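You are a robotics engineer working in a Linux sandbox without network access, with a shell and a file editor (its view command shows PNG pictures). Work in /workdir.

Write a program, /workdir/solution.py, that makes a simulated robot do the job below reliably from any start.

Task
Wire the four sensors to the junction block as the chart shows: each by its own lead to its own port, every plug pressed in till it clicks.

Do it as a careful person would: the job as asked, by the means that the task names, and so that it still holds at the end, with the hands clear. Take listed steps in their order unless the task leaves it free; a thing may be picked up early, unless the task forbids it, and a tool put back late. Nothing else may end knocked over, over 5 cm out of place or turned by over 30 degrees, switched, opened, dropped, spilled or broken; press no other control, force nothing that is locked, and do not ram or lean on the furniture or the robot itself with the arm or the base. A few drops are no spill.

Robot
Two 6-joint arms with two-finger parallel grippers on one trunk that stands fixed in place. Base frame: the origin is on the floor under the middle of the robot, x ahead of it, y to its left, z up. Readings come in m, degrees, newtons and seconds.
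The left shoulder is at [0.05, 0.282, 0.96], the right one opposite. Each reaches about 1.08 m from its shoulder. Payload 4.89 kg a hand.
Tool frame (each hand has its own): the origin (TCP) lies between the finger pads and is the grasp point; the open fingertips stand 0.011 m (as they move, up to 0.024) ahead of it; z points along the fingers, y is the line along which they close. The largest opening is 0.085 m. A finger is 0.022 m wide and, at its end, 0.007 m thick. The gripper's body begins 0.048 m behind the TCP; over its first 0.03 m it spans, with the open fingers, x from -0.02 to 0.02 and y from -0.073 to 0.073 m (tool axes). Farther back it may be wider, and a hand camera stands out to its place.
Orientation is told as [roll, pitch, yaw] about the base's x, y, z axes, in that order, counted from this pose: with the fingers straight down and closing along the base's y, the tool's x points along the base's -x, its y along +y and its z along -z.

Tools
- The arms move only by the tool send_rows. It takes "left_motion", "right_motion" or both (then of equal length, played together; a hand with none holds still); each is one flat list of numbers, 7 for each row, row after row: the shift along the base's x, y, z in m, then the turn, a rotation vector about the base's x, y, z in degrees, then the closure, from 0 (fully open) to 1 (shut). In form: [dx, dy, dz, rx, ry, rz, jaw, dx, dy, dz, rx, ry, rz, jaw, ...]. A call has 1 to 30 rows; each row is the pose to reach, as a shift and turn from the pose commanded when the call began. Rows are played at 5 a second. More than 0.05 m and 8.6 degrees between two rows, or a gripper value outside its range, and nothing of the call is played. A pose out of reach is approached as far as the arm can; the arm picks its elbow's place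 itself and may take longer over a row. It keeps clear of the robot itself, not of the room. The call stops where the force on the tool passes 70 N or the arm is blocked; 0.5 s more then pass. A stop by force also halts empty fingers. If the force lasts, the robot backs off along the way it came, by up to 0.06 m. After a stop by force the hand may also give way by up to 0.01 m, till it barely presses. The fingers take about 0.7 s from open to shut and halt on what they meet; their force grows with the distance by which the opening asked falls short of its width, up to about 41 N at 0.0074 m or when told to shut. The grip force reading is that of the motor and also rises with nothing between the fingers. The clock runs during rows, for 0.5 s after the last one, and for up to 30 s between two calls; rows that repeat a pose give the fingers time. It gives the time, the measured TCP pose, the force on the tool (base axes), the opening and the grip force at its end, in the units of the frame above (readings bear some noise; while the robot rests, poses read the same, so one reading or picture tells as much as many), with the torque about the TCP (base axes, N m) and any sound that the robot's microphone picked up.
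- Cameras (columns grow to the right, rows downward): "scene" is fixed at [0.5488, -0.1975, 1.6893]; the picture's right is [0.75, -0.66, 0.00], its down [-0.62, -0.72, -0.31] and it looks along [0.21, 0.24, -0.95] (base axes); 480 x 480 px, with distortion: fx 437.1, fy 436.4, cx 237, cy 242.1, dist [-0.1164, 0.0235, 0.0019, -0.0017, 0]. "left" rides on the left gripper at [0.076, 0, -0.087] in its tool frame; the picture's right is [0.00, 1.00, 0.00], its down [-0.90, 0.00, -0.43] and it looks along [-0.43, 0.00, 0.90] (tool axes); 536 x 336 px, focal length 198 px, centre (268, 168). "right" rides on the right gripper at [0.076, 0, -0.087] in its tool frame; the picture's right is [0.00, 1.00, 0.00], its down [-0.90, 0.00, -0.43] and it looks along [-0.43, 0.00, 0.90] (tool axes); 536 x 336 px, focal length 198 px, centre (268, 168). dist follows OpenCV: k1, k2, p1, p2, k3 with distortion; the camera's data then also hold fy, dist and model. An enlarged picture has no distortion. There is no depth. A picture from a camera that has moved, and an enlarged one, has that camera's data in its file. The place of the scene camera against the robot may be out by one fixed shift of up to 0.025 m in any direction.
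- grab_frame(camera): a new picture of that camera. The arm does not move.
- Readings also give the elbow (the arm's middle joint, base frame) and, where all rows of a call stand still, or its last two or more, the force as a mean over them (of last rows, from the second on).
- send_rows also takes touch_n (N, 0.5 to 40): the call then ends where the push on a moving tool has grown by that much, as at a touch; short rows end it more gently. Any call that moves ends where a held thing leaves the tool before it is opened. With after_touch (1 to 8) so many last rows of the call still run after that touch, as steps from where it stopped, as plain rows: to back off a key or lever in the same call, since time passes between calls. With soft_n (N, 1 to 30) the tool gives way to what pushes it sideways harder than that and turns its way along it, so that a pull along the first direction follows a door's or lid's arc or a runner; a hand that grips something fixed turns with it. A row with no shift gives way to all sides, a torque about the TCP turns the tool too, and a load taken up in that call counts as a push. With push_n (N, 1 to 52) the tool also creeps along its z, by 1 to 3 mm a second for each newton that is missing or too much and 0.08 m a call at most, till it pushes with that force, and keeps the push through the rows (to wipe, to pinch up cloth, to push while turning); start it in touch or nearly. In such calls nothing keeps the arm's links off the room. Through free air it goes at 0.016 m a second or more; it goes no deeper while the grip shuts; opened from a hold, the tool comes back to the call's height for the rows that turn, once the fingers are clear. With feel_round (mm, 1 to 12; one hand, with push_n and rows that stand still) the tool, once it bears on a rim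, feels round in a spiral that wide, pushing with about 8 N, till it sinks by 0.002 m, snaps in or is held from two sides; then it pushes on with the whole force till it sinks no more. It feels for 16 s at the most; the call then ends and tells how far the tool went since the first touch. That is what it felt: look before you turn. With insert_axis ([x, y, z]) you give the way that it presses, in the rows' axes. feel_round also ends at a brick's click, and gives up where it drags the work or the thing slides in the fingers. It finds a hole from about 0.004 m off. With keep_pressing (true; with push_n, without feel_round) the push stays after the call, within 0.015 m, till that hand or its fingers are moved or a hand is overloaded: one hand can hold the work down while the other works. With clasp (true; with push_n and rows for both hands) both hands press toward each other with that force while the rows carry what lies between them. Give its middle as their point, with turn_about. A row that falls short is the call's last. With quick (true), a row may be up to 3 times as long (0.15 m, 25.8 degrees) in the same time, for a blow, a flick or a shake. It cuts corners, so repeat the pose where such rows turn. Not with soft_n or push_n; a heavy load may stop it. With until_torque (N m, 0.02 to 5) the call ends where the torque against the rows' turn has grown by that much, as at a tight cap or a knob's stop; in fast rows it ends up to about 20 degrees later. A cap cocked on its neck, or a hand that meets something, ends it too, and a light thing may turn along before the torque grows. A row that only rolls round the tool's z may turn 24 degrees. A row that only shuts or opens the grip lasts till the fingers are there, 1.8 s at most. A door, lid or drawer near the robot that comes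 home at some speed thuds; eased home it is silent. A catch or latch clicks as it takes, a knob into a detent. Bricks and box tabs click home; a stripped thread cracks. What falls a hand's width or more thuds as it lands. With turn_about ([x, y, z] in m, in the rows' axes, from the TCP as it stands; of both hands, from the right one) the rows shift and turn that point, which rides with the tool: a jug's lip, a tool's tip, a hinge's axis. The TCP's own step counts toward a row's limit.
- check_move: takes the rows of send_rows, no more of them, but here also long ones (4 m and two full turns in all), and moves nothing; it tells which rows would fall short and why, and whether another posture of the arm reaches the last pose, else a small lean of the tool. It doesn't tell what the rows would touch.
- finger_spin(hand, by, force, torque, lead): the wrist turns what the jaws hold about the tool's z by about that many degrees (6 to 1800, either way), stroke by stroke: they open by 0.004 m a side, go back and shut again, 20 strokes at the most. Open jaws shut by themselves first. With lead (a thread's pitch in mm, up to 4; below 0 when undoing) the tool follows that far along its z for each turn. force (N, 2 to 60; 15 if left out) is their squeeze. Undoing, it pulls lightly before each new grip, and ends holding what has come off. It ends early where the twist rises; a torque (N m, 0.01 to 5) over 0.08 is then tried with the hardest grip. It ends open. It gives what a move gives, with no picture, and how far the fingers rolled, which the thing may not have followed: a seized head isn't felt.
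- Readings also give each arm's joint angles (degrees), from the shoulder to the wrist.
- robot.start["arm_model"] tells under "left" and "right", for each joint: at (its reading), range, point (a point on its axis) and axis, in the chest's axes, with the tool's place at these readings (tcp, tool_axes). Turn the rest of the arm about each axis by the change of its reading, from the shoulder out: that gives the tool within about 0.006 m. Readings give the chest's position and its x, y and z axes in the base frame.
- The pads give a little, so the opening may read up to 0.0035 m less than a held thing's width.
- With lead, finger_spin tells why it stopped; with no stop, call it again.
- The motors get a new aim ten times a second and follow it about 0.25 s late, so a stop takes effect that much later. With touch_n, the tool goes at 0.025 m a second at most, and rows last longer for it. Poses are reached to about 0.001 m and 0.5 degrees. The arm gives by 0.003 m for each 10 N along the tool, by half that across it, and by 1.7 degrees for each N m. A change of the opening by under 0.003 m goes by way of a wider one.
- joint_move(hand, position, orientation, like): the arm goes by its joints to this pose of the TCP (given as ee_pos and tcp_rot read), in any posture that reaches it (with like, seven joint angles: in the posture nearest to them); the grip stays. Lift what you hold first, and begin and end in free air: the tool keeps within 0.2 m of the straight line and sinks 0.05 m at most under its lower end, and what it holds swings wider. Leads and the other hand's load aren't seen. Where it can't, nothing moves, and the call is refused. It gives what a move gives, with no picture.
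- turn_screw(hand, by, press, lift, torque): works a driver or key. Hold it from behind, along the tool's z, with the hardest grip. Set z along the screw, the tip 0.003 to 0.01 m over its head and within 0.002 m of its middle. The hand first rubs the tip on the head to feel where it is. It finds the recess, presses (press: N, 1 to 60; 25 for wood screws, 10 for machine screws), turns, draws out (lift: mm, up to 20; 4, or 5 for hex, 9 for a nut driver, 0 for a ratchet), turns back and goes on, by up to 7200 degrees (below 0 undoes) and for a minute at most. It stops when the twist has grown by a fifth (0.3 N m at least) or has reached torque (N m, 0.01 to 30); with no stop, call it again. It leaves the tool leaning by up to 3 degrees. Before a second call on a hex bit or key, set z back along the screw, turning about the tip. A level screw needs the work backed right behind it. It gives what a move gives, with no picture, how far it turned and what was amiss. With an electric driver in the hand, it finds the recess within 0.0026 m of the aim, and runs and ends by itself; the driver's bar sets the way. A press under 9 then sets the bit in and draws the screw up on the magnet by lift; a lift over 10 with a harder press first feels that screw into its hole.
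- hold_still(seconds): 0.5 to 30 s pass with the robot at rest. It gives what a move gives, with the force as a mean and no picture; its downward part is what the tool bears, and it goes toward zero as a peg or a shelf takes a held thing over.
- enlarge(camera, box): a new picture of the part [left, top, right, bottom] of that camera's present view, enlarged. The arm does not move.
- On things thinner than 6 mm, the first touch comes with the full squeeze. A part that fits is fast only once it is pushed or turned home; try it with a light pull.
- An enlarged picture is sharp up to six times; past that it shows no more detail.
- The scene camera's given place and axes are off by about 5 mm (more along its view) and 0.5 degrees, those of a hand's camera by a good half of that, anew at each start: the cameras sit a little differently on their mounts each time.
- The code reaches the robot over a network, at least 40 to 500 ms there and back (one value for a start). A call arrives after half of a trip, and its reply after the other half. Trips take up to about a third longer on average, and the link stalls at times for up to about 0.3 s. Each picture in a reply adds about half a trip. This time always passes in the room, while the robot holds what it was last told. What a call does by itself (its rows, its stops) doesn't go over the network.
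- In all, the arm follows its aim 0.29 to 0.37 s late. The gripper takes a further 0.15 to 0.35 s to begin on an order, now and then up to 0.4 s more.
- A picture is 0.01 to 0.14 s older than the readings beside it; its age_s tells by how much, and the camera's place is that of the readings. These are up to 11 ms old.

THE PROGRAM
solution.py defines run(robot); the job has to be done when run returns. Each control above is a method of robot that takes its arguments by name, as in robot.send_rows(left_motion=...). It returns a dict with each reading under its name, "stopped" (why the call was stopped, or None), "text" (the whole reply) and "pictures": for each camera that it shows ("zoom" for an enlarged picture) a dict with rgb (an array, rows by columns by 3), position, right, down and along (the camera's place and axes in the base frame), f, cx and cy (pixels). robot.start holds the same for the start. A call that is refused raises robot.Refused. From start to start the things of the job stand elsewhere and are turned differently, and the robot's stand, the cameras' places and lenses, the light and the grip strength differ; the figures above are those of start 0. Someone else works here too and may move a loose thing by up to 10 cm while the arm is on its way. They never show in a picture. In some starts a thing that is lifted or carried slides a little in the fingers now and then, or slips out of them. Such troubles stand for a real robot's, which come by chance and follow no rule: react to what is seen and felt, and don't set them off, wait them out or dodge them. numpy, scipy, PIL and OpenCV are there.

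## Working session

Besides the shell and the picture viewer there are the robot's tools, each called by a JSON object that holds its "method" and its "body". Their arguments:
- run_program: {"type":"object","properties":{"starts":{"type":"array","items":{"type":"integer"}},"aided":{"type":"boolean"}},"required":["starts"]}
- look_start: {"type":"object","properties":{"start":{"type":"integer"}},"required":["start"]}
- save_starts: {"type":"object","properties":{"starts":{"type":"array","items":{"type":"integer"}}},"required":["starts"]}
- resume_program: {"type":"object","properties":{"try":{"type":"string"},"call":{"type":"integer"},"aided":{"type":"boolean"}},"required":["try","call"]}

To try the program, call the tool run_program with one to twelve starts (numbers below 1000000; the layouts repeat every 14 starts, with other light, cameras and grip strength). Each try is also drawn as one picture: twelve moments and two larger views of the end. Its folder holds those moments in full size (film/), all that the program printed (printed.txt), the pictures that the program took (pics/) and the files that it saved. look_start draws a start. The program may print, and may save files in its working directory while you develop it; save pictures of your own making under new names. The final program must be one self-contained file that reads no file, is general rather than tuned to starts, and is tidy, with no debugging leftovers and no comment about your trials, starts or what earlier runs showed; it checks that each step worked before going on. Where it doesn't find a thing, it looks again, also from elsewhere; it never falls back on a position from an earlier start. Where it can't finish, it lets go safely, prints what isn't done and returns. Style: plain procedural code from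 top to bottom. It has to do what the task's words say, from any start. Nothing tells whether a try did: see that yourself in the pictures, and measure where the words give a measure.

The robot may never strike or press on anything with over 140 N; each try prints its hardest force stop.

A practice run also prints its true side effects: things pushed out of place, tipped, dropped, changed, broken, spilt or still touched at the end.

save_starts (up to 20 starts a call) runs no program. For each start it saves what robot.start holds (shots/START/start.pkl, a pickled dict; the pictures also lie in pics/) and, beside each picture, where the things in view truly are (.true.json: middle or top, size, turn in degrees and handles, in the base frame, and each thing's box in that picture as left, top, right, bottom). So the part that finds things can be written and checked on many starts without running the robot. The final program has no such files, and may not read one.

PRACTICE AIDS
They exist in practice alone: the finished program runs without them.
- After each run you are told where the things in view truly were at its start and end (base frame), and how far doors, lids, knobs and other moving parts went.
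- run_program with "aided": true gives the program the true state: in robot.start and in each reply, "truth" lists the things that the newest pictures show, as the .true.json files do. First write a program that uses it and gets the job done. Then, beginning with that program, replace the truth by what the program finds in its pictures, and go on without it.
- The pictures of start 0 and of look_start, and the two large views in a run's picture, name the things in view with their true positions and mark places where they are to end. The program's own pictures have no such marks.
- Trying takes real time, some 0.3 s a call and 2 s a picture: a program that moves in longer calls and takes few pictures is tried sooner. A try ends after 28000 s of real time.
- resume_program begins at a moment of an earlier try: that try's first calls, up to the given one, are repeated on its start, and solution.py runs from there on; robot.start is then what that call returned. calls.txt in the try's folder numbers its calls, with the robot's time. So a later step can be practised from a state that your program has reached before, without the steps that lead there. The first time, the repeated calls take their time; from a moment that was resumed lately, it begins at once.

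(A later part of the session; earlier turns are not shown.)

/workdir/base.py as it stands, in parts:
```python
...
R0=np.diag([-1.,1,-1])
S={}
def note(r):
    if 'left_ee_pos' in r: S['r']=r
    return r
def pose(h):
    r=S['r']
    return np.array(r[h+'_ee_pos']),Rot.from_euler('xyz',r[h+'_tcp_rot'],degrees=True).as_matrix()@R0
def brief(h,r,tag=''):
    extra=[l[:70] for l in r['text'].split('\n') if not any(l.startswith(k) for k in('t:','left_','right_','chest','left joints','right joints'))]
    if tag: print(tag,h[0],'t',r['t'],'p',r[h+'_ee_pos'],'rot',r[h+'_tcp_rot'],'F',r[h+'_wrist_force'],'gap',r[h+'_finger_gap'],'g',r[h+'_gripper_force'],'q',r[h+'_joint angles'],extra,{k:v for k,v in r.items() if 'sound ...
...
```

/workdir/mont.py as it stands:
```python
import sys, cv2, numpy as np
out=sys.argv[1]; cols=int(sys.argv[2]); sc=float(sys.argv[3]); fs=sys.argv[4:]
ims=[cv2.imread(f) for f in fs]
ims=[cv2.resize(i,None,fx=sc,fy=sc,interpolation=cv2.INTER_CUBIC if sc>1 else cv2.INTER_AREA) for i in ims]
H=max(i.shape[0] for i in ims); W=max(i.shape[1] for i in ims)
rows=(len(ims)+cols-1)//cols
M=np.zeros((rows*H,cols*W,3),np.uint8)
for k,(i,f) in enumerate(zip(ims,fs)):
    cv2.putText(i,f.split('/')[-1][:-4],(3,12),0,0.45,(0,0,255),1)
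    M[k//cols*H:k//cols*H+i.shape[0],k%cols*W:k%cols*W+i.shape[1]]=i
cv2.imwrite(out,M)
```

```bash
cd /workdir; P=runs/007_start0/pics; grep -E "^(==|touch|feel|close|\[\[)" runs/007_start0/printed.txt | sed -E 's/ q \[[^]]*\]//; s/stopped in row[^'"'"']*//' | cut -c1-230 | head -32; python3 mont.py v/a.png 3 1 $(ls $P/*scene.png | tail -n 6)
```

```text
===== green
touch l t 139.2 p [0.6919, 0.2535, 0.7714] rot [0.1, 44.9, -99.6] F [-0.5, -0.7, 0.6] gap 0.0285 g 0.1 [''] {}
close l t 142.9 p [0.6927, 0.2528, 0.7712] rot [0.0, 44.9, -99.7] F [0.2, -0.7, -0.1] gap 0.0149 g 40.5 [] {}
touch l t 157.5 p [0.8179, 0.0599, 0.8308] rot [-0.2, -45.2, 0.1] F [-0.1, 0.3, 1.1] gap 0.0149 g 40.8 [''] {}
feel l t 175.1 p [0.8186, 0.0601, 0.8296] rot [0.3, -45.6, -1.7] F [0.7, 1.2, 7.8] gap 0.0149 g 40.9 ['the left tool went since the first touch: [0.0004, 0.0002, -0.0012]'] {}
[[0.88, 0.07, 0.783], [0.65, -0.387, 0.748]]
touch r t 204.6 p [0.8233, -0.0564, 0.8135] rot [2.7, 44.8, -43.9] F [-0.9, -4.8, 3.2] gap 0.0322 g 2.8 ['stops so far: 1, the hardest at 70 N', ''] {}
close r t 212.4 p [0.8214, -0.0551, 0.8133] rot [2.6, 44.6, -43.6] F [0.6, -0.4, 2.8] gap 0.0271 g 27.6 ['heard: pop', 'stops so far: 1, the hardest at 70 N'] {}
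touch r t 227.3 p [0.8193, -0.1082, 0.8197] rot [-0.4, -45.1, 0.7] F [-0.3, -0.2, 0.2] gap 0.0271 g 27.8 ['stops so far: 1, the hardest at 70 N'] {}
feel r t 245.3 p [0.8161, -0.1032, 0.8127] rot [-0.4, -45.7, 2.1] F [0.3, -4.7, 8.4] gap 0.0271 g 27.9 ['the right tool went since the first touch: [-0.0031, 0.0052, 0.0]', 'stops so far: 1, the hardest at 70 N'] {}
[[0.878, 0.073, 0.783], [0.651, -0.386, 0.748]]
===== yellow
touch l t 274.2 p [0.7249, 0.2303, 0.7646] rot [-0.4, 45.1, -85.2] F [-0.6, -0.5, 0.8] gap 0.0277 g 0.1 ['stops so far: 1, the hardest at 70 N', ''] {}
close l t 277.5 p [0.7251, 0.2302, 0.7656] rot [-0.4, 45.0, -85.2] F [0.5, 0.5, -0.1] gap 0.0151 g 40.7 ['stops so far: 1, the hardest at 70 N'] {}
touch l t 291.8 p [0.8191, 0.2101, 0.8269] rot [-0.3, -45.2, 0.2] F [0.2, -0.6, 0.1] gap 0.0151 g 41.3 ['stops so far: 1, the hardest at 70 N', ''] {}
feel l t 298.8 p [0.8167, 0.2127, 0.8143] rot [-0.2, -47.4, -0.3] F [-0.4, 0.3, 2.7] gap 0.0151 g 40.7 ['the left tool went since the first touch: [-0.0024, 0.0034, -0.0127]', 'heard: snap', 'stops so far: 1, the hardest at 70 N',
[[0.836, 0.213, 0.803], [0.746, -0.198, 0.748]]
touch r t 326.4 p [0.7524, -0.1828, 0.7804] rot [-0.7, 44.6, 79.5] F [-0.3, -0.1, 0.4] gap 0.0281 g 0.1 ['stops so far: 1, the hardest at 70 N', ''] {}
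close r t 330.0 p [0.7522, -0.1824, 0.7817] rot [-0.4, 44.7, 79.6] F [-0.7, 0.6, 0.1] gap 0.0011 g 40.9 ['stops so far: 1, the hardest at 70 N'] {}
touch r t 345.3 p [0.8175, -0.1604, 0.8167] rot [0.1, -44.9, 0.3] F [1.0, -0.9, 2.0] gap 0.0006 g 40.5 ['stops so far: 1, the hardest at 70 N', ''] {}
feel r t 362.9 p [0.8228, -0.1607, 0.8153] rot [0.4, -45.2, 0.1] F [-0.9, 2.5, 7.2] gap 0.0006 g 41.2 ['the right tool went since the first touch: [0.0053, -0.0004, -0.0007]', 'stops so far: 1, the hardest at 70 N'] {}
[[0.836, 0.213, 0.803], [0.737, -0.219, 0.748]]
===== orange
touch l t 391.5 p [0.7528, 0.3112, 0.7647] rot [0.1, 45.0, -90.0] F [-0.2, 0.2, 1.4] gap 0.0275 g 0.2 ['stops so far: 1, the hardest at 70 N', ''] {}
close l t 394.9 p [0.7525, 0.311, 0.7655] rot [0.2, 44.9, -89.9] F [-0.1, -0.2, 0.1] gap 0.0147 g 41.0 ['stops so far: 1, the hardest at 70 N'] {}
touch l t 408.8 p [0.8185, 0.1103, 0.8304] rot [-0.1, -44.9, -0.3] F [0.3, 0.1, 1.1] gap 0.0147 g 41.0 ['stops so far: 1, the hardest at 70 N', ''] {}
feel l t 414.5 p [0.8165, 0.1088, 0.8175] rot [-0.4, -47.8, 0.3] F [-1.2, 0.5, 3.3] gap 0.0147 g 40.6 ['the left tool went since the first touch: [-0.0018, -0.0016, -0.0128]', 'heard: snap', 'stops so far: 1, the hardest at 70 N',
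[[0.835, 0.109, 0.803], [0.629, -0.214, 0.748]]
touch r t 441.4 p [0.6464, -0.2112, 0.7645] rot [-0.4, 45.0, 19.9] F [-0.7, 0.4, 1.1] gap 0.0275 g 0.0 ['stops so far: 1, the hardest at 70 N', ''] {}
close r t 445.0 p [0.6468, -0.2104, 0.7656] rot [-0.4, 44.9, 19.8] F [0.5, 0.3, 0.0] gap 0.015 g 41.3 ['stops so far: 1, the hardest at 70 N'] {}
touch r t 457.8 p [0.8165, -0.214, 0.8379] rot [-0.3, -45.3, 0.3] F [0.2, 0.0, 1.8] gap 0.015 g 40.3 ['stops so far: 1, the hardest at 70 N', ''] {}
feel r t 469.3 p [0.8165, -0.2146, 0.8235] rot [1.6, -48.5, -0.2] F [-2.4, 1.1, 4.2] gap 0.015 g 40.4 ['the right tool went since the first touch: [0.0002, -0.0004, -0.0135]', 'stops so far: 1, the hardest at 70 N', ''] {}
```

View /workdir/v/a.png

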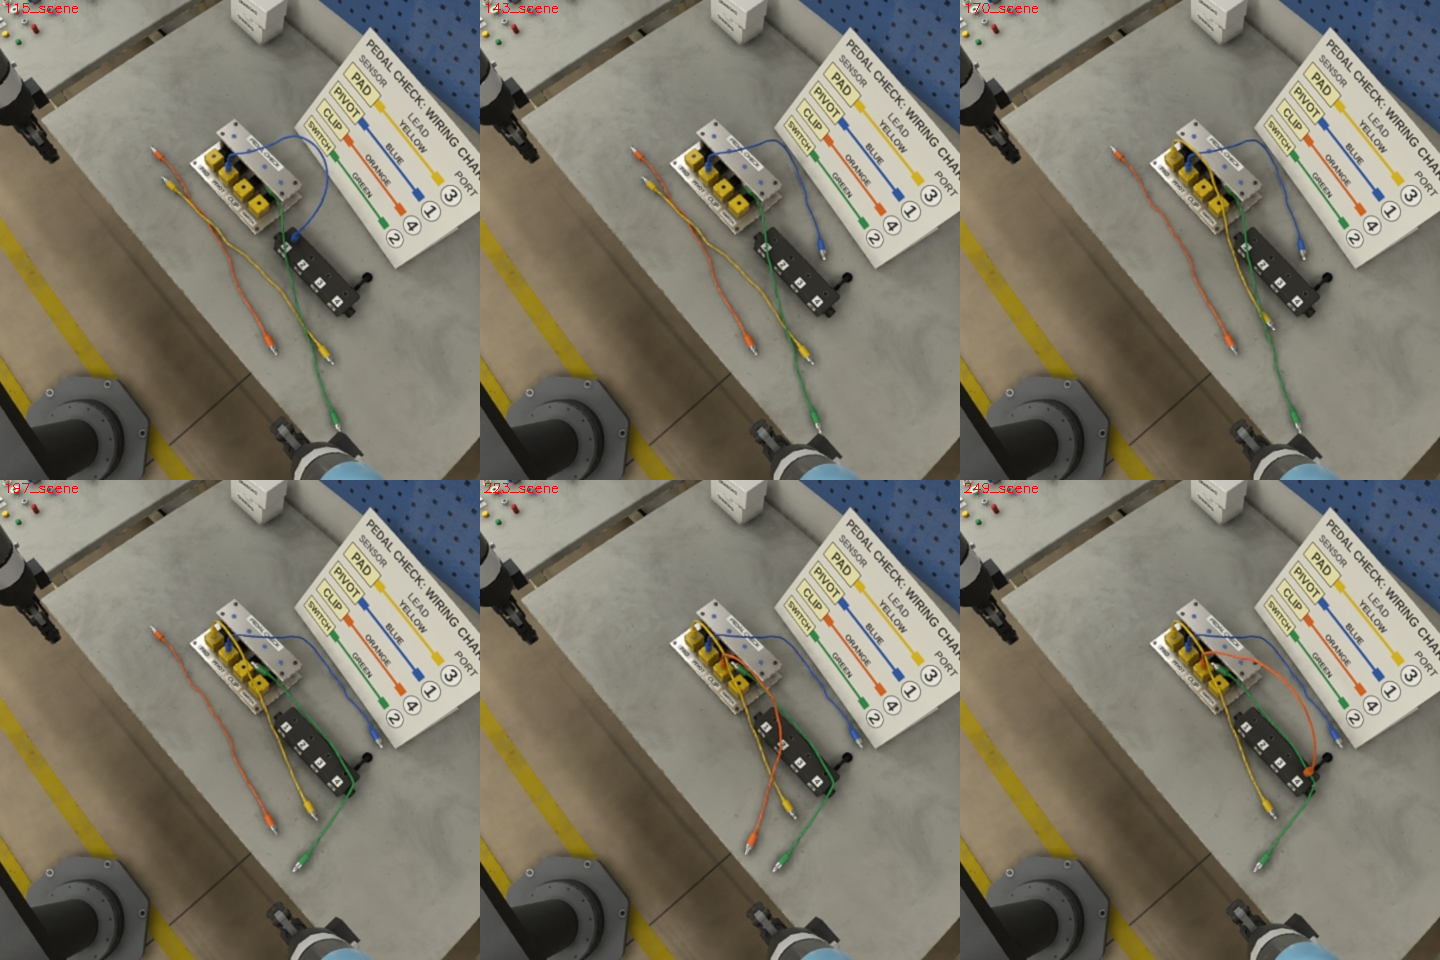

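```bash
cd /workdir; cat >> base.py <<'EOF'
def att(yaw,pitch,roll=0):
    return Rot.from_euler('xyz',[roll,pitch,yaw],degrees=True).as_matrix()@R0
def both(robot,tg,jaw={},tag='',**kw):
    n=1; plan={}
    for h,(p,R) in tg.items():
        p0,Rn=pose(h); d=np.array(p)-p0; rv=Rot.from_matrix(R@Rn.T).as_rotvec(degrees=True)
        n=max(n,int(max(np.linalg.norm(d)/.04,np.linalg.norm(rv)/8))+1); plan[h]=(d,rv)
        S[h+'jaw']=jaw.get(h,S.get(h+'jaw',0.))
    args={h+'_motion':[float(x) for i in list(range(1,n+1))+[n] for x in list(d*i/n)+list(rv*i/n)+[S[h+'jaw']]] for h,(d,rv) in plan.items()}
    r=note(robot.send_rows(**args,**kw))
    for h in tg: brief(h,r,tag)
    return r
EOF
cat > e4.py <<'EOF'
def run(robot):
    note(robot.start)
    both(robot,{'left':([0.65,0.2,1.12],att(0,-10)),'right':([0.65,-0.25,1.12],att(0,-10))},tag='ov')
    robot.enlarge(camera='left',box=[108,0,428,200])
    robot.enlarge(camera='right',box=[108,0,428,200])
    robot.grab_frame(camera='scene')
    both(robot,{'left':([0.70,0.12,1.0],att(0,-50)),'right':([0.65,-0.35,1.12],att(0,-10))},tag='ch')
    robot.grab_frame(camera='left')
EOF
cat base.py e4.py > solution.py
```

```text
(no output)
```

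{"method": "run_program", "body": {"starts": [0,1,2,3,4,5,6,7,8,9,10,11]}}

```text
start 0: the program ran to its end; ended at 6 s after 6 calls; force stops 0; side effects: none; picture: runs/008_start0/film.png
truly, at the start (base frame, m): yellow lead middle [0.736, -0.018, 0.744]; yellow plug middle [0.722, 0.242, 0.747], turned 54.0 degrees; yellow plug middle [0.726, -0.277, 0.747], turned 50.0 degrees; blue lead middle [0.625, -0.013, 0.743]; blue plug middle [0.629, 0.247, 0.747], turned 55.0 degrees; blue plug middle [0.622, -0.273, 0.747], turned 35.0 degrees; orange lead middle [0.708, 0.07, 0.745]; orange plug middle [0.745, 0.326, 0.747], turned -1.0 degrees; orange plug middle [0.633, -0.179, 0.748], turned -180.0 degrees; green lead middle [0.681, 0.011, 0.744]; green plug middle [0.693, 0.269, 0.747], turned 172.0 degrees; green plug middle [0.705, -0.248, 0.747], turned 8.0 degrees
truly, at the end (base frame, m): yellow lead middle [0.736, -0.018, 0.744]; yellow plug middle [0.722, 0.242, 0.747], turned 54.0 degrees; yellow plug middle [0.726, -0.277, 0.747], turned 50.0 degrees; blue lead middle [0.625, -0.013, 0.743]; blue plug middle [0.622, -0.273, 0.747], turned 35.0 degrees; orange lead middle [0.708, 0.07, 0.745]; orange plug middle [0.745, 0.326, 0.747], turned -1.0 degrees; orange plug middle [0.633, -0.179, 0.748], turned -180.0 degrees; green lead middle [0.681, 0.011, 0.744]; green plug middle [0.705, -0.248, 0.747], turned 8.0 degrees
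ov l t 1.9 p [0.6496, 0.2021, 1.1211] rot [0.1, -10.1, 0.0] F [0.6, -0.6, -0.8] gap 0.0853 g 0.1 q [8.6, 11.5, 0.0, 83.5, 105.0, 91.6, 8.5] [] {}
ov r t 1.9 p [0.6477, -0.249, 1.1196] rot [0.2, -9.9, 0.0] F [-0.9, 0.2, -0.2] gap 0.0852 g 0.1 q [3.8, 9.1, 0.0, 86.6, 105.6, 90.4, 3.7] [] {}
ch l t 5.6 p [0.6976, 0.1181, 0.9983] rot [-0.2, -49.7, 0.2] F [-0.1, -0.1, 0.5] gap 0.0853 g 0.0 q [19.4, 24.2, 0.0, 108.8, 181.0, 104.6, 13.0] [] {}
ch r t 5.6 p [0.6511, -0.3505, 1.1224] rot [-0.4, -10.0, 0.2] F [-0.9, -0.3, 0.4] gap 0.0852 g 0.1 q [-6.6, 6.5, 0.0, 89.1, 105.7, 89.2, -6.7] [] {}

start 1: the program ran to its end; ended at 5 s after 6 calls; force stops 0; side effects: none; picture: runs/008_start1/film.png
truly, at the start (base frame, m): yellow lead middle [0.66, 0.126, 0.743]; yellow plug middle [0.666, 0.386, 0.747], turned 53.0 degrees; yellow plug middle [0.654, -0.134, 0.747], turned 49.0 degrees; blue lead middle [0.633, -0.066, 0.743]; blue plug middle [0.626, 0.194, 0.747], turned 57.0 degrees; blue plug middle [0.641, -0.325, 0.747], turned 38.0 degrees; orange lead middle [0.737, 0.13, 0.743]; orange plug middle [0.726, 0.389, 0.747], turned 46.0 degrees; orange plug middle [0.748, -0.13, 0.747], turned 52.0 degrees; green lead middle [0.677, 0.019, 0.743]; green plug middle [0.676, 0.279, 0.747], turned 49.0 degrees; green plug middle [0.679, -0.241, 0.747], turned 47.0 degrees
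truly, at the end (base frame, m): yellow lead middle [0.66, 0.126, 0.743]; yellow plug middle [0.666, 0.386, 0.747], turned 53.0 degrees; yellow plug middle [0.654, -0.134, 0.747], turned 49.0 degrees; blue lead middle [0.633, -0.066, 0.743]; blue plug middle [0.626, 0.194, 0.747], turned 57.0 degrees; blue plug middle [0.641, -0.325, 0.747], turned 38.0 degrees; orange lead middle [0.737, 0.13, 0.743]; orange plug middle [0.726, 0.389, 0.747], turned 46.0 degrees; orange plug middle [0.748, -0.13, 0.747], turned 52.0 degrees; green lead middle [0.677, 0.019, 0.743]; green plug middle [0.676, 0.279, 0.747], turned 49.0 degrees; green plug middle [0.679, -0.241, 0.747], turned 47.0 degrees
ov l t 1.6 p [0.6496, 0.2, 1.1197] rot [0.1, -10.0, 0.0] F [0.9, -0.6, 0.1] gap 0.085 g 0.2 q [8.8, 11.7, 0.0, 83.5, 105.1, 91.7, 8.7] [] {}
ov r t 1.6 p [0.6499, -0.2495, 1.1212] rot [0.1, -10.0, -0.1] F [-0.1, 0.8, -0.2] gap 0.0853 g 0.0 q [3.8, 9.3, 0.0, 86.1, 105.5, 90.6, 3.8] [] {}
ch l t 4.3 p [0.7013, 0.1207, 1.0002] rot [0.2, -49.8, -0.1] F [1.2, -0.1, 0.6] gap 0.085 g 0.1 q [19.1, 24.2, 0.0, 108.4, 180.8, 104.6, 12.6] [] {}
ch r t 4.3 p [0.649, -0.3496, 1.119] rot [0.1, -10.1, -0.1] F [-0.4, 0.0, 0.4] gap 0.0853 g 0.1 q [-6.8, 6.2, 0.0, 90.0, 106.3, 88.7, -6.6] [] {}

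start 2: the program ran to its end; ended at 5 s after 6 calls; force stops 0; side effects: none; picture: runs/008_start2/film.png
truly, at the start (base frame, m): yellow lead middle [0.777, -0.045, 0.743]; yellow plug middle [0.775, 0.215, 0.747], turned 55.0 degrees; yellow plug middle [0.778, -0.305, 0.747], turned 51.0 degrees; blue lead middle [0.671, -0.096, 0.743]; blue plug middle [0.66, 0.163, 0.747], turned 57.0 degrees; blue plug middle [0.681, -0.356, 0.747], turned 38.0 degrees; orange lead middle [0.811, 0.046, 0.743]; orange plug middle [0.812, 0.306, 0.747], turned 43.0 degrees; orange plug middle [0.81, -0.214, 0.747], turned 50.0 degrees; green lead middle [0.741, 0.015, 0.743]; green plug middle [0.74, 0.275, 0.747], turned 49.0 degrees; green plug middle [0.743, -0.245, 0.747], turned 47.0 degrees
truly, at the end (base frame, m): yellow lead middle [0.777, -0.045, 0.743]; yellow plug middle [0.775, 0.215, 0.747], turned 55.0 degrees; yellow plug middle [0.778, -0.305, 0.747], turned 51.0 degrees; blue lead middle [0.671, -0.096, 0.743]; blue plug middle [0.66, 0.163, 0.747], turned 57.0 degrees; blue plug middle [0.681, -0.356, 0.747], turned 38.0 degrees; orange lead middle [0.811, 0.046, 0.743]; orange plug middle [0.812, 0.306, 0.747], turned 43.0 degrees; orange plug middle [0.81, -0.214, 0.747], turned 50.0 degrees; green lead middle [0.741, 0.015, 0.743]; green plug middle [0.74, 0.275, 0.747], turned 49.0 degrees; green plug middle [0.743, -0.245, 0.747], turned 47.0 degrees
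ov l t 2.0 p [0.6509, 0.2007, 1.1198] rot [0.0, -10.0, 0.0] F [0.1, -0.2, 0.4] gap 0.0852 g 0.1 q [8.7, 11.8, 0.0, 83.3, 105.0, 91.5, 8.5] [] {}
ov r t 2.0 p [0.6502, -0.2499, 1.1199] rot [0.1, -9.9, 0.0] F [-1.1, -0.1, -0.7] gap 0.0851 g 0.0 q [3.7, 9.5, 0.0, 86.1, 105.4, 90.6, 3.7] [] {}
ch l t 4.7 p [0.6991, 0.1196, 1.0004] rot [-0.2, -50.0, 0.2] F [0.6, 0.6, 0.4] gap 0.0852 g 0.0 q [19.2, 24.1, 0.0, 108.8, 181.2, 104.6, 12.7] [] {}
ch r t 4.7 p [0.6502, -0.3506, 1.1193] rot [-0.1, -10.2, 0.0] F [-0.3, 0.5, -0.1] gap 0.0851 g 0.1 q [-6.8, 6.4, 0.0, 89.9, 106.4, 88.9, -6.7] [] {}

start 3: the program ran to its end; ended at 4 s after 6 calls; force stops 0; side effects: none; picture: runs/008_start3/film.png
truly, at the start (base frame, m): yellow lead middle [0.82, 0.09, 0.744]; yellow plug middle [0.853, 0.346, 0.747], turned 49.0 degrees; yellow plug middle [0.759, -0.16, 0.748], turned -105.0 degrees; blue lead middle [0.675, -0.022, 0.743]; blue plug middle [0.674, 0.238, 0.747], turned 55.0 degrees; blue plug middle [0.675, -0.282, 0.747], turned 36.0 degrees; orange lead middle [0.791, -0.027, 0.743]; orange plug middle [0.798, 0.228, 0.747], turned 17.0 degrees; orange plug middle [0.799, -0.279, 0.747], turned 22.0 degrees; green lead middle [0.723, 0.044, 0.743]; green plug middle [0.728, 0.304, 0.747], turned 48.0 degrees; green plug middle [0.718, -0.216, 0.747], turned 46.0 degrees
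truly, at the end (base frame, m): yellow lead middle [0.82, 0.09, 0.744]; yellow plug middle [0.853, 0.346, 0.747], turned 49.0 degrees; yellow plug middle [0.759, -0.16, 0.748], turned -105.0 degrees; blue lead middle [0.675, -0.022, 0.743]; blue plug middle [0.674, 0.238, 0.747], turned 55.0 degrees; blue plug middle [0.675, -0.282, 0.747], turned 36.0 degrees; orange lead middle [0.791, -0.027, 0.743]; orange plug middle [0.798, 0.228, 0.747], turned 17.0 degrees; orange plug middle [0.799, -0.279, 0.747], turned 22.0 degrees; green lead middle [0.723, 0.044, 0.743]; green plug middle [0.728, 0.304, 0.747], turned 48.0 degrees; green plug middle [0.718, -0.216, 0.747], turned 46.0 degrees
ov l t 1.5 p [0.6508, 0.1999, 1.1219] rot [-0.1, -10.2, 0.0] F [0.7, 0.1, 0.1] gap 0.0853 g 0.0 q [8.7, 11.7, 0.0, 83.2, 105.0, 91.4, 8.6] [] {}
ov r t 1.5 p [0.6511, -0.2492, 1.1211] rot [0.0, -10.0, 0.0] F [0.1, -0.1, -0.5] gap 0.085 g 0.1 q [3.8, 9.6, 0.0, 85.9, 105.4, 90.7, 3.8] [] {}
ch l t 3.9 p [0.698, 0.1201, 1.0] rot [0.2, -49.7, -0.1] F [-0.5, 0.3, 1.1] gap 0.0853 g 0.0 q [19.3, 24.0, 0.0, 108.8, 180.8, 104.7, 12.7] [] {}
ch r t 3.9 p [0.6494, -0.3515, 1.1187] rot [0.0, -10.0, 0.0] F [0.0, 0.3, 0.0] gap 0.085 g 0.0 q [-6.9, 6.4, 0.0, 89.8, 106.1, 88.8, -6.8] [] {}

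start 4: the program ran to its end; ended at 6 s after 6 calls; force stops 0; side effects: none; picture: runs/008_start4/film.png
truly, at the start (base frame, m): yellow lead middle [0.729, -0.087, 0.744]; yellow plug middle [0.73, 0.173, 0.747], turned 52.0 degrees; yellow plug middle [0.715, -0.346, 0.747], turned 62.0 degrees; blue lead middle [0.683, 0.071, 0.743]; blue plug middle [0.743, 0.324, 0.747], turned 46.0 degrees; blue plug middle [0.624, -0.182, 0.747], turned 25.0 degrees; orange lead middle [0.762, -0.045, 0.744]; orange plug middle [0.759, 0.214, 0.747], turned 2.0 degrees; orange plug middle [0.741, -0.302, 0.747], turned 167.0 degrees; green lead middle [0.731, -0.149, 0.743]; green plug middle [0.68, 0.1, 0.748], turned -87.0 degrees; green plug middle [0.784, -0.399, 0.747], turned 95.0 degrees
truly, at the end (base frame, m): yellow lead middle [0.729, -0.087, 0.744]; yellow plug middle [0.73, 0.173, 0.747], turned 52.0 degrees; yellow plug middle [0.715, -0.346, 0.747], turned 62.0 degrees; blue lead middle [0.683, 0.071, 0.743]; blue plug middle [0.743, 0.324, 0.747], turned 46.0 degrees; blue plug middle [0.624, -0.182, 0.747], turned 25.0 degrees; orange lead middle [0.762, -0.045, 0.744]; orange plug middle [0.759, 0.214, 0.747], turned 2.0 degrees; orange plug middle [0.741, -0.302, 0.747], turned 167.0 degrees; green lead middle [0.731, -0.149, 0.743]; green plug middle [0.68, 0.1, 0.748], turned -87.0 degrees; green plug middle [0.784, -0.399, 0.747], turned 95.0 degrees; wiring chart middle [1.079, -0.02, 0.873], turned -91.0 degrees
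ov l t 1.8 p [0.6496, 0.1999, 1.1201] rot [0.0, -9.9, 0.0] F [0.4, 0.3, -0.3] gap 0.0852 g 0.0 q [8.8, 11.7, 0.0, 83.4, 104.9, 91.5, 8.7] [] {}
ov r t 1.8 p [0.6504, -0.2497, 1.1194] rot [-0.1, -9.9, 0.0] F [-0.1, 0.1, 1.0] gap 0.0856 g 0.1 q [3.8, 9.5, 0.0, 86.1, 105.4, 90.7, 3.8] [] {}
ch l t 5.2 p [0.6999, 0.1206, 0.9998] rot [-0.1, -50.0, 0.1] F [-0.3, -0.7, -0.4] gap 0.0852 g 0.1 q [19.1, 24.2, 0.0, 108.8, 181.3, 104.5, 12.6] [] {}
ch r t 5.2 p [0.6497, -0.3508, 1.1204] rot [0.0, -9.9, -0.1] F [0.4, 0.7, 0.1] gap 0.0856 g 0.1 q [-6.8, 6.4, 0.0, 89.5, 105.8, 88.9, -6.7] [] {}

start 5: the program ran to its end; ended at 5 s after 6 calls; force stops 0; side effects: none; picture: runs/008_start5/film.png
truly, at the start (base frame, m): yellow lead middle [0.758, 0.04, 0.745]; yellow plug middle [0.794, 0.287, 0.747], turned 60.0 degrees; yellow plug middle [0.611, -0.138, 0.729], turned -153.0 degrees; blue lead middle [0.755, -0.133, 0.743]; blue plug middle [0.752, 0.127, 0.747], turned 45.0 degrees; blue plug middle [0.775, -0.393, 0.747], turned 42.0 degrees; orange lead middle [0.766, 0.051, 0.744]; orange plug middle [0.734, 0.308, 0.747], turned 54.0 degrees; orange plug middle [0.806, -0.205, 0.747], turned 56.0 degrees; green lead middle [0.713, -0.06, 0.743]; green plug middle [0.741, 0.199, 0.747], turned 42.0 degrees; green plug middle [0.686, -0.318, 0.747], turned 40.0 degrees
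truly, at the end (base frame, m): yellow lead middle [0.758, 0.04, 0.745]; yellow plug middle [0.794, 0.287, 0.747], turned 60.0 degrees; yellow plug middle [0.611, -0.138, 0.729], turned -153.0 degrees; blue lead middle [0.755, -0.133, 0.743]; blue plug middle [0.752, 0.127, 0.747], turned 45.0 degrees; blue plug middle [0.775, -0.393, 0.747], turned 42.0 degrees; orange lead middle [0.766, 0.051, 0.744]; orange plug middle [0.734, 0.308, 0.747], turned 54.0 degrees; orange plug middle [0.806, -0.205, 0.747], turned 56.0 degrees; green lead middle [0.713, -0.06, 0.743]; green plug middle [0.741, 0.199, 0.747], turned 42.0 degrees; green plug middle [0.686, -0.318, 0.747], turned 40.0 degrees
ov l t 1.8 p [0.6491, 0.1994, 1.1208] rot [-0.2, -10.0, 0.0] F [-0.3, 0.3, 0.0] gap 0.085 g 0.0 q [8.7, 11.6, 0.0, 83.4, 104.9, 91.3, 8.6] [] {}
ov r t 1.8 p [0.6505, -0.2501, 1.119] rot [0.1, -10.1, -0.1] F [-0.3, -0.2, 0.6] gap 0.0854 g 0.0 q [3.7, 9.4, 0.0, 86.4, 105.9, 90.6, 3.7] [] {}
ch l t 4.5 p [0.6994, 0.1199, 0.9989] rot [0.4, -49.9, -0.3] F [0.4, 1.2, 0.2] gap 0.085 g 0.1 q [19.3, 24.3, 0.0, 108.7, 181.1, 104.9, 12.6] [] {}
ch r t 4.5 p [0.6496, -0.35, 1.121] rot [0.1, -10.1, -0.1] F [0.2, -0.4, 0.0] gap 0.0854 g 0.1 q [-6.8, 6.3, 0.0, 89.7, 106.0, 88.7, -6.6] [] {}

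start 6: the program ran to its end; ended at 5 s after 6 calls; force stops 0; side effects: none; picture: runs/008_start6/film.png
truly, at the start (base frame, m): yellow lead middle [0.715, 0.039, 0.743]; yellow plug middle [0.715, 0.299, 0.748], turned -177.0 degrees; yellow plug middle [0.718, -0.22, 0.747], turned 27.0 degrees; blue lead middle [0.612, 0.07, 0.743]; blue plug middle [0.61, 0.33, 0.747], turned 55.0 degrees; blue plug middle [0.614, -0.189, 0.747], turned 37.0 degrees; orange lead middle [0.722, 0.132, 0.743]; orange plug middle [0.689, 0.39, 0.747], turned 48.0 degrees; orange plug middle [0.751, -0.127, 0.747], turned 62.0 degrees; green lead middle [0.679, 0.056, 0.743]; green plug middle [0.682, 0.316, 0.747], turned 49.0 degrees; green plug middle [0.677, -0.204, 0.747], turned 47.0 degrees
truly, at the end (base frame, m): yellow lead middle [0.715, 0.039, 0.743]; yellow plug middle [0.715, 0.299, 0.748], turned -177.0 degrees; yellow plug middle [0.718, -0.22, 0.747], turned 27.0 degrees; blue lead middle [0.612, 0.07, 0.743]; blue plug middle [0.614, -0.189, 0.747], turned 37.0 degrees; orange lead middle [0.722, 0.132, 0.743]; orange plug middle [0.689, 0.39, 0.747], turned 48.0 degrees; orange plug middle [0.751, -0.127, 0.747], turned 62.0 degrees; green lead middle [0.679, 0.056, 0.743]; green plug middle [0.682, 0.316, 0.747], turned 49.0 degrees; green plug middle [0.677, -0.204, 0.747], turned 47.0 degrees
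ov l t 2.2 p [0.649, 0.1997, 1.1203] rot [-0.1, -9.9, 0.2] F [-0.2, -0.1, -0.6] gap 0.0853 g 0.0 q [8.8, 11.6, 0.0, 83.5, 104.9, 91.4, 8.9] [] {}
ov r t 2.2 p [0.65, -0.2514, 1.1193] rot [0.0, -10.0, 0.0] F [-0.4, -0.5, -0.1] gap 0.0855 g 0.2 q [3.6, 9.4, 0.0, 86.4, 105.7, 90.7, 3.5] [] {}
ch l t 5.1 p [0.6999, 0.1215, 1.0008] rot [0.4, -50.2, -0.2] F [0.2, -1.1, -0.6] gap 0.0853 g 0.0 q [19.2, 24.2, 0.0, 108.8, 181.5, 104.9, 12.4] [] {}
ch r t 5.1 p [0.6489, -0.3473, 1.12] rot [0.0, -10.0, 0.0] F [-0.8, -0.2, -0.5] gap 0.0855 g 0.0 q [-6.5, 6.3, 0.0, 89.7, 106.0, 88.9, -6.4] [] {}

start 7: the program ran to its end; ended at 7 s after 6 calls; force stops 0; side effects: none; picture: runs/008_start7/film.png
truly, at the start (base frame, m): yellow lead middle [0.742, 0.121, 0.744]; yellow plug middle [0.725, 0.38, 0.747], turned -178.0 degrees; yellow plug middle [0.748, -0.137, 0.747], turned -2.0 degrees; blue lead middle [0.704, -0.05, 0.746]; blue plug middle [0.677, 0.208, 0.747], turned -2.0 degrees; blue plug middle [0.742, -0.307, 0.747], turned -174.0 degrees; orange lead middle [0.821, 0.164, 0.743]; orange plug middle [0.837, 0.423, 0.747], turned 39.0 degrees; orange plug middle [0.809, -0.096, 0.747], turned 46.0 degrees; green lead middle [0.708, 0.01, 0.743]; green plug middle [0.758, 0.262, 0.747], turned 36.0 degrees; green plug middle [0.722, -0.245, 0.747], turned 69.0 degrees
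truly, at the end (base frame, m): yellow lead middle [0.742, 0.121, 0.744]; yellow plug middle [0.725, 0.38, 0.747], turned -178.0 degrees; yellow plug middle [0.748, -0.137, 0.747], turned -2.0 degrees; blue lead middle [0.704, -0.05, 0.746]; blue plug middle [0.677, 0.208, 0.747], turned -2.0 degrees; blue plug middle [0.742, -0.307, 0.747], turned -174.0 degrees; orange lead middle [0.821, 0.164, 0.743]; orange plug middle [0.837, 0.423, 0.747], turned 39.0 degrees; orange plug middle [0.809, -0.096, 0.747], turned 46.0 degrees; green lead middle [0.708, 0.01, 0.743]; green plug middle [0.758, 0.262, 0.747], turned 36.0 degrees; green plug middle [0.722, -0.245, 0.747], turned 69.0 degrees
ov l t 1.8 p [0.6498, 0.2002, 1.1202] rot [0.0, -9.8, 0.1] F [0.3, 1.3, -0.3] gap 0.0854 g 0.2 q [8.8, 11.7, 0.0, 83.3, 104.8, 91.5, 8.7] [] {}
ov r t 1.8 p [0.6516, -0.2516, 1.1201] rot [0.0, -10.1, 0.0] F [0.2, -0.4, 1.0] gap 0.0854 g 0.0 q [3.5, 9.5, 0.0, 86.1, 105.7, 90.6, 3.5] [] {}
ch l t 5.8 p [0.7005, 0.12, 1.0] rot [0.0, -50.2, -0.2] F [0.7, 1.1, -0.1] gap 0.0854 g 0.0 q [19.1, 24.3, 0.0, 108.7, 181.6, 104.3, 12.3] [] {}
ch r t 5.8 p [0.649, -0.3492, 1.1182] rot [0.0, -10.2, 0.0] F [-0.5, -0.9, -0.2] gap 0.0854 g 0.0 q [-6.7, 6.3, 0.0, 90.1, 106.4, 88.8, -6.6] [] {}

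start 8: the program ran to its end; ended at 7 s after 6 calls; force stops 0; side effects: none; picture: runs/008_start8/film.png
truly, at the start (base frame, m): yellow lead middle [0.756, 0.001, 0.743]; yellow plug middle [0.732, 0.26, 0.747], turned 58.0 degrees; yellow plug middle [0.787, -0.258, 0.747], turned 83.0 degrees; blue lead middle [0.679, -0.107, 0.743]; blue plug middle [0.675, 0.153, 0.747], turned 56.0 degrees; blue plug middle [0.684, -0.366, 0.747], turned 37.0 degrees; orange lead middle [0.806, -0.137, 0.743]; orange plug middle [0.785, 0.117, 0.748], turned -126.0 degrees; orange plug middle [0.797, -0.397, 0.747], turned 45.0 degrees; green lead middle [0.802, -0.029, 0.745]; green plug middle [0.831, 0.227, 0.747], turned 38.0 degrees; green plug middle [0.743, -0.276, 0.748], turned -114.0 degrees
truly, at the end (base frame, m): yellow lead middle [0.756, 0.001, 0.743]; yellow plug middle [0.732, 0.26, 0.747], turned 58.0 degrees; yellow plug middle [0.787, -0.258, 0.747], turned 83.0 degrees; blue lead middle [0.679, -0.107, 0.743]; blue plug middle [0.675, 0.153, 0.747], turned 56.0 degrees; blue plug middle [0.684, -0.366, 0.747], turned 37.0 degrees; orange lead middle [0.806, -0.137, 0.743]; orange plug middle [0.785, 0.117, 0.748], turned -126.0 degrees; orange plug middle [0.797, -0.397, 0.747], turned 45.0 degrees; green lead middle [0.802, -0.029, 0.745]; green plug middle [0.831, 0.227, 0.747], turned 38.0 degrees; green plug middle [0.743, -0.276, 0.748], turned -114.0 degrees
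ov l t 1.7 p [0.6507, 0.1994, 1.1203] rot [-0.1, -9.9, -0.1] F [-0.3, 0.4, 0.1] gap 0.0852 g 0.0 q [8.8, 11.8, 0.0, 83.2, 104.8, 91.4, 8.6] [] {}
ov r t 1.7 p [0.6518, -0.2492, 1.1201] rot [0.2, -10.1, -0.1] F [0.5, -0.6, 0.1] gap 0.0852 g 0.0 q [3.7, 9.6, 0.0, 86.0, 105.6, 90.5, 3.8] [] {}
ch l t 5.8 p [0.6996, 0.1217, 1.0017] rot [0.0, -50.1, 0.0] F [-0.2, 0.1, 0.6] gap 0.0852 g 0.1 q [19.0, 23.9, 0.0, 108.9, 181.4, 104.5, 12.4] [] {}
ch r t 5.8 p [0.6491, -0.3488, 1.1183] rot [-0.2, -9.9, 0.0] F [-0.6, -0.4, -0.2] gap 0.0852 g 0.0 q [-6.5, 6.4, 0.0, 89.8, 106.1, 89.1, -6.4] [] {}

start 9: the program ran to its end; ended at 6 s after 6 calls; force stops 0; side effects: none; picture: runs/008_start9/film.png
truly, at the start (base frame, m): yellow lead middle [0.753, -0.242, 0.744]; yellow plug middle [0.724, 0.016, 0.747], turned 46.0 degrees; yellow plug middle [0.808, -0.496, 0.747], turned 68.0 degrees; blue lead middle [0.621, -0.207, 0.743]; blue plug middle [0.614, 0.053, 0.747], turned 57.0 degrees; blue plug middle [0.629, -0.466, 0.747], turned 38.0 degrees; orange lead middle [0.764, -0.125, 0.743]; orange plug middle [0.767, 0.135, 0.747], turned 44.0 degrees; orange plug middle [0.751, -0.385, 0.747], turned 51.0 degrees; green lead middle [0.683, -0.112, 0.743]; green plug middle [0.673, 0.148, 0.747], turned 51.0 degrees; green plug middle [0.693, -0.371, 0.747], turned 49.0 degrees
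truly, at the end (base frame, m): yellow lead middle [0.753, -0.242, 0.744]; yellow plug middle [0.724, 0.016, 0.747], turned 46.0 degrees; yellow plug middle [0.808, -0.496, 0.747], turned 68.0 degrees; blue lead middle [0.621, -0.207, 0.743]; blue plug middle [0.614, 0.053, 0.747], turned 57.0 degrees; blue plug middle [0.629, -0.466, 0.747], turned 38.0 degrees; orange lead middle [0.764, -0.125, 0.743]; orange plug middle [0.767, 0.135, 0.747], turned 44.0 degrees; orange plug middle [0.751, -0.385, 0.747], turned 51.0 degrees; green lead middle [0.683, -0.112, 0.743]; green plug middle [0.673, 0.148, 0.747], turned 51.0 degrees; green plug middle [0.693, -0.371, 0.747], turned 49.0 degrees
ov l t 1.8 p [0.6503, 0.2002, 1.1215] rot [0.0, -10.0, -0.2] F [0.4, 0.5, 0.9] gap 0.0851 g 0.1 q [8.7, 11.7, 0.0, 83.2, 104.8, 91.5, 8.4] [] {}
ov r t 1.8 p [0.6502, -0.2495, 1.119] rot [0.1, -9.7, -0.1] F [-0.2, -0.2, 0.7] gap 0.0853 g 0.0 q [3.7, 9.6, 0.0, 86.0, 105.3, 90.5, 3.8] [] {}
ch l t 5.1 p [0.6998, 0.1206, 0.9987] rot [-0.1, -50.1, 0.2] F [-0.8, 0.4, 0.7] gap 0.0851 g 0.1 q [19.2, 24.3, 0.0, 108.8, 181.6, 104.7, 12.7] [] {}
ch r t 5.1 p [0.6489, -0.3502, 1.1206] rot [-0.1, -10.0, 0.0] F [-0.8, -0.2, 0.7] gap 0.0853 g 0.1 q [-6.8, 6.3, 0.0, 89.7, 106.0, 88.9, -6.7] [] {}

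start 10: the program ran to its end; ended at 5 s after 6 calls; force stops 0; side effects: none; picture: runs/008_start10/film.png
truly, at the start (base frame, m): yellow lead middle [0.765, -0.025, 0.743]; yellow plug middle [0.822, 0.227, 0.747], turned 28.0 degrees; yellow plug middle [0.716, -0.279, 0.747], turned 39.0 degrees; blue lead middle [0.683, -0.267, 0.743]; blue plug middle [0.642, -0.01, 0.747], turned 64.0 degrees; blue plug middle [0.725, -0.524, 0.747], turned 45.0 degrees; orange lead middle [0.769, -0.193, 0.744]; orange plug middle [0.744, 0.064, 0.747], turned -3.0 degrees; orange plug middle [0.774, -0.453, 0.747], turned 66.0 degrees; green lead middle [0.644, -0.094, 0.743]; green plug middle [0.621, 0.165, 0.747], turned 54.0 degrees; green plug middle [0.666, -0.353, 0.747], turned 52.0 degrees
truly, at the end (base frame, m): yellow lead middle [0.765, -0.025, 0.743]; yellow plug middle [0.822, 0.227, 0.747], turned 28.0 degrees; yellow plug middle [0.716, -0.279, 0.747], turned 39.0 degrees; blue lead middle [0.683, -0.267, 0.743]; blue plug middle [0.642, -0.01, 0.747], turned 64.0 degrees; blue plug middle [0.725, -0.524, 0.747], turned 45.0 degrees; orange lead middle [0.769, -0.193, 0.744]; orange plug middle [0.744, 0.064, 0.747], turned -3.0 degrees; orange plug middle [0.774, -0.453, 0.747], turned 66.0 degrees; green lead middle [0.644, -0.094, 0.743]; green plug middle [0.621, 0.165, 0.747], turned 54.0 degrees; green plug middle [0.666, -0.353, 0.747], turned 52.0 degrees; wiring chart middle [1.051, -0.099, 0.873], turned -94.0 degrees
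ov l t 2.2 p [0.6486, 0.1981, 1.1211] rot [0.1, -9.9, -0.1] F [0.0, -0.3, -0.8] gap 0.0852 g 0.0 q [9.0, 11.6, 0.0, 83.3, 104.6, 91.6, 8.8] [] {}
ov r t 2.2 p [0.6471, -0.2502, 1.1187] rot [0.0, -9.9, -0.2] F [0.4, -0.1, -0.3] gap 0.0853 g 0.0 q [3.7, 9.1, 0.0, 86.7, 105.6, 90.7, 3.9] [] {}
ch l t 5.1 p [0.7016, 0.1202, 0.9989] rot [-0.1, -50.2, 0.1] F [0.0, -0.7, 0.2] gap 0.0852 g 0.0 q [19.1, 24.5, 0.0, 108.6, 181.6, 104.6, 12.6] [] {}
ch r t 5.1 p [0.6518, -0.3508, 1.1191] rot [0.1, -9.9, 0.3] F [-0.8, -0.1, 0.3] gap 0.0853 g 0.0 q [-6.9, 6.7, 0.0, 89.4, 105.9, 88.6, -7.1] [] {}

start 11: the program ran to its end; ended at 6 s after 6 calls; force stops 0; side effects: none; picture: runs/008_start11/film.png
truly, at the start (base frame, m): yellow lead middle [0.708, -0.107, 0.745]; yellow plug middle [0.709, 0.131, 0.747], turned -28.0 degrees; yellow plug middle [0.714, -0.345, 0.747], turned 156.0 degrees; blue lead middle [0.718, -0.022, 0.743]; blue plug middle [0.735, 0.237, 0.747], turned 53.0 degrees; blue plug middle [0.696, -0.28, 0.747], turned 36.0 degrees; orange lead middle [0.75, -0.103, 0.743]; orange plug middle [0.747, 0.157, 0.747], turned 43.0 degrees; orange plug middle [0.753, -0.363, 0.747], turned 54.0 degrees; green lead middle [0.656, -0.068, 0.743]; green plug middle [0.665, 0.192, 0.747], turned 47.0 degrees; green plug middle [0.647, -0.327, 0.747], turned 45.0 degrees
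truly, at the end (base frame, m): yellow lead middle [0.708, -0.107, 0.745]; yellow plug middle [0.709, 0.131, 0.747], turned -28.0 degrees; yellow plug middle [0.714, -0.345, 0.747], turned 156.0 degrees; blue lead middle [0.718, -0.022, 0.743]; blue plug middle [0.735, 0.237, 0.747], turned 53.0 degrees; blue plug middle [0.696, -0.28, 0.747], turned 36.0 degrees; orange lead middle [0.75, -0.103, 0.743]; orange plug middle [0.747, 0.157, 0.747], turned 43.0 degrees; orange plug middle [0.753, -0.363, 0.747], turned 54.0 degrees; green lead middle [0.656, -0.068, 0.743]; green plug middle [0.665, 0.192, 0.747], turned 47.0 degrees; green plug middle [0.647, -0.327, 0.747], turned 45.0 degrees
ov l t 1.9 p [0.6498, 0.2008, 1.1207] rot [-0.1, -9.8, 0.0] F [-0.1, 0.0, -0.7] gap 0.0849 g 0.0 q [8.6, 11.7, 0.0, 83.3, 104.7, 91.3, 8.5] [] {}
ov r t 1.9 p [0.6498, -0.2503, 1.1194] rot [0.0, -10.0, 0.0] F [-0.6, 0.1, 0.0] gap 0.0853 g 0.1 q [3.7, 9.4, 0.0, 86.3, 105.6, 90.6, 3.7] [] {}
ch l t 5.5 p [0.7012, 0.1201, 1.0006] rot [0.3, -50.1, -0.1] F [0.3, 0.3, 0.8] gap 0.0849 g 0.1 q [19.2, 24.3, 0.0, 108.5, 181.2, 104.8, 12.5] [] {}
ch r t 5.5 p [0.6496, -0.3495, 1.1203] rot [0.1, -10.0, -0.1] F [-0.1, -0.5, 0.3] gap 0.0853 g 0.0 q [-6.7, 6.4, 0.0, 89.6, 106.0, 88.8, -6.6] [] {}
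```

```bash
ls /workdir/runs
```

```text
002_start0
003_start0
004_start0
005_start0
006_start0
007_start0
008_start0
008_start1
008_start10
008_start11
008_start2
008_start3
008_start4
008_start5
008_start6
008_start7
008_start8
008_start9
```

```bash
cd /workdir; ls runs/008_start0/pics/*.png | xargs -n1 basename | tr '\n' ' '; F=""; for i in 3 5 7 8; do F="$F $(ls runs/008_start$i/pics/*zoom.png | sort -r) $(ls runs/008_start$i/pics/*left.png | tail -1)"; done; python3 mont.py v/a.png 3 1 $F
```

```text
000_left.png 000_right.png 000_scene.png 002_zoom.png 003_zoom.png 004_scene.png 006_left.png 
```

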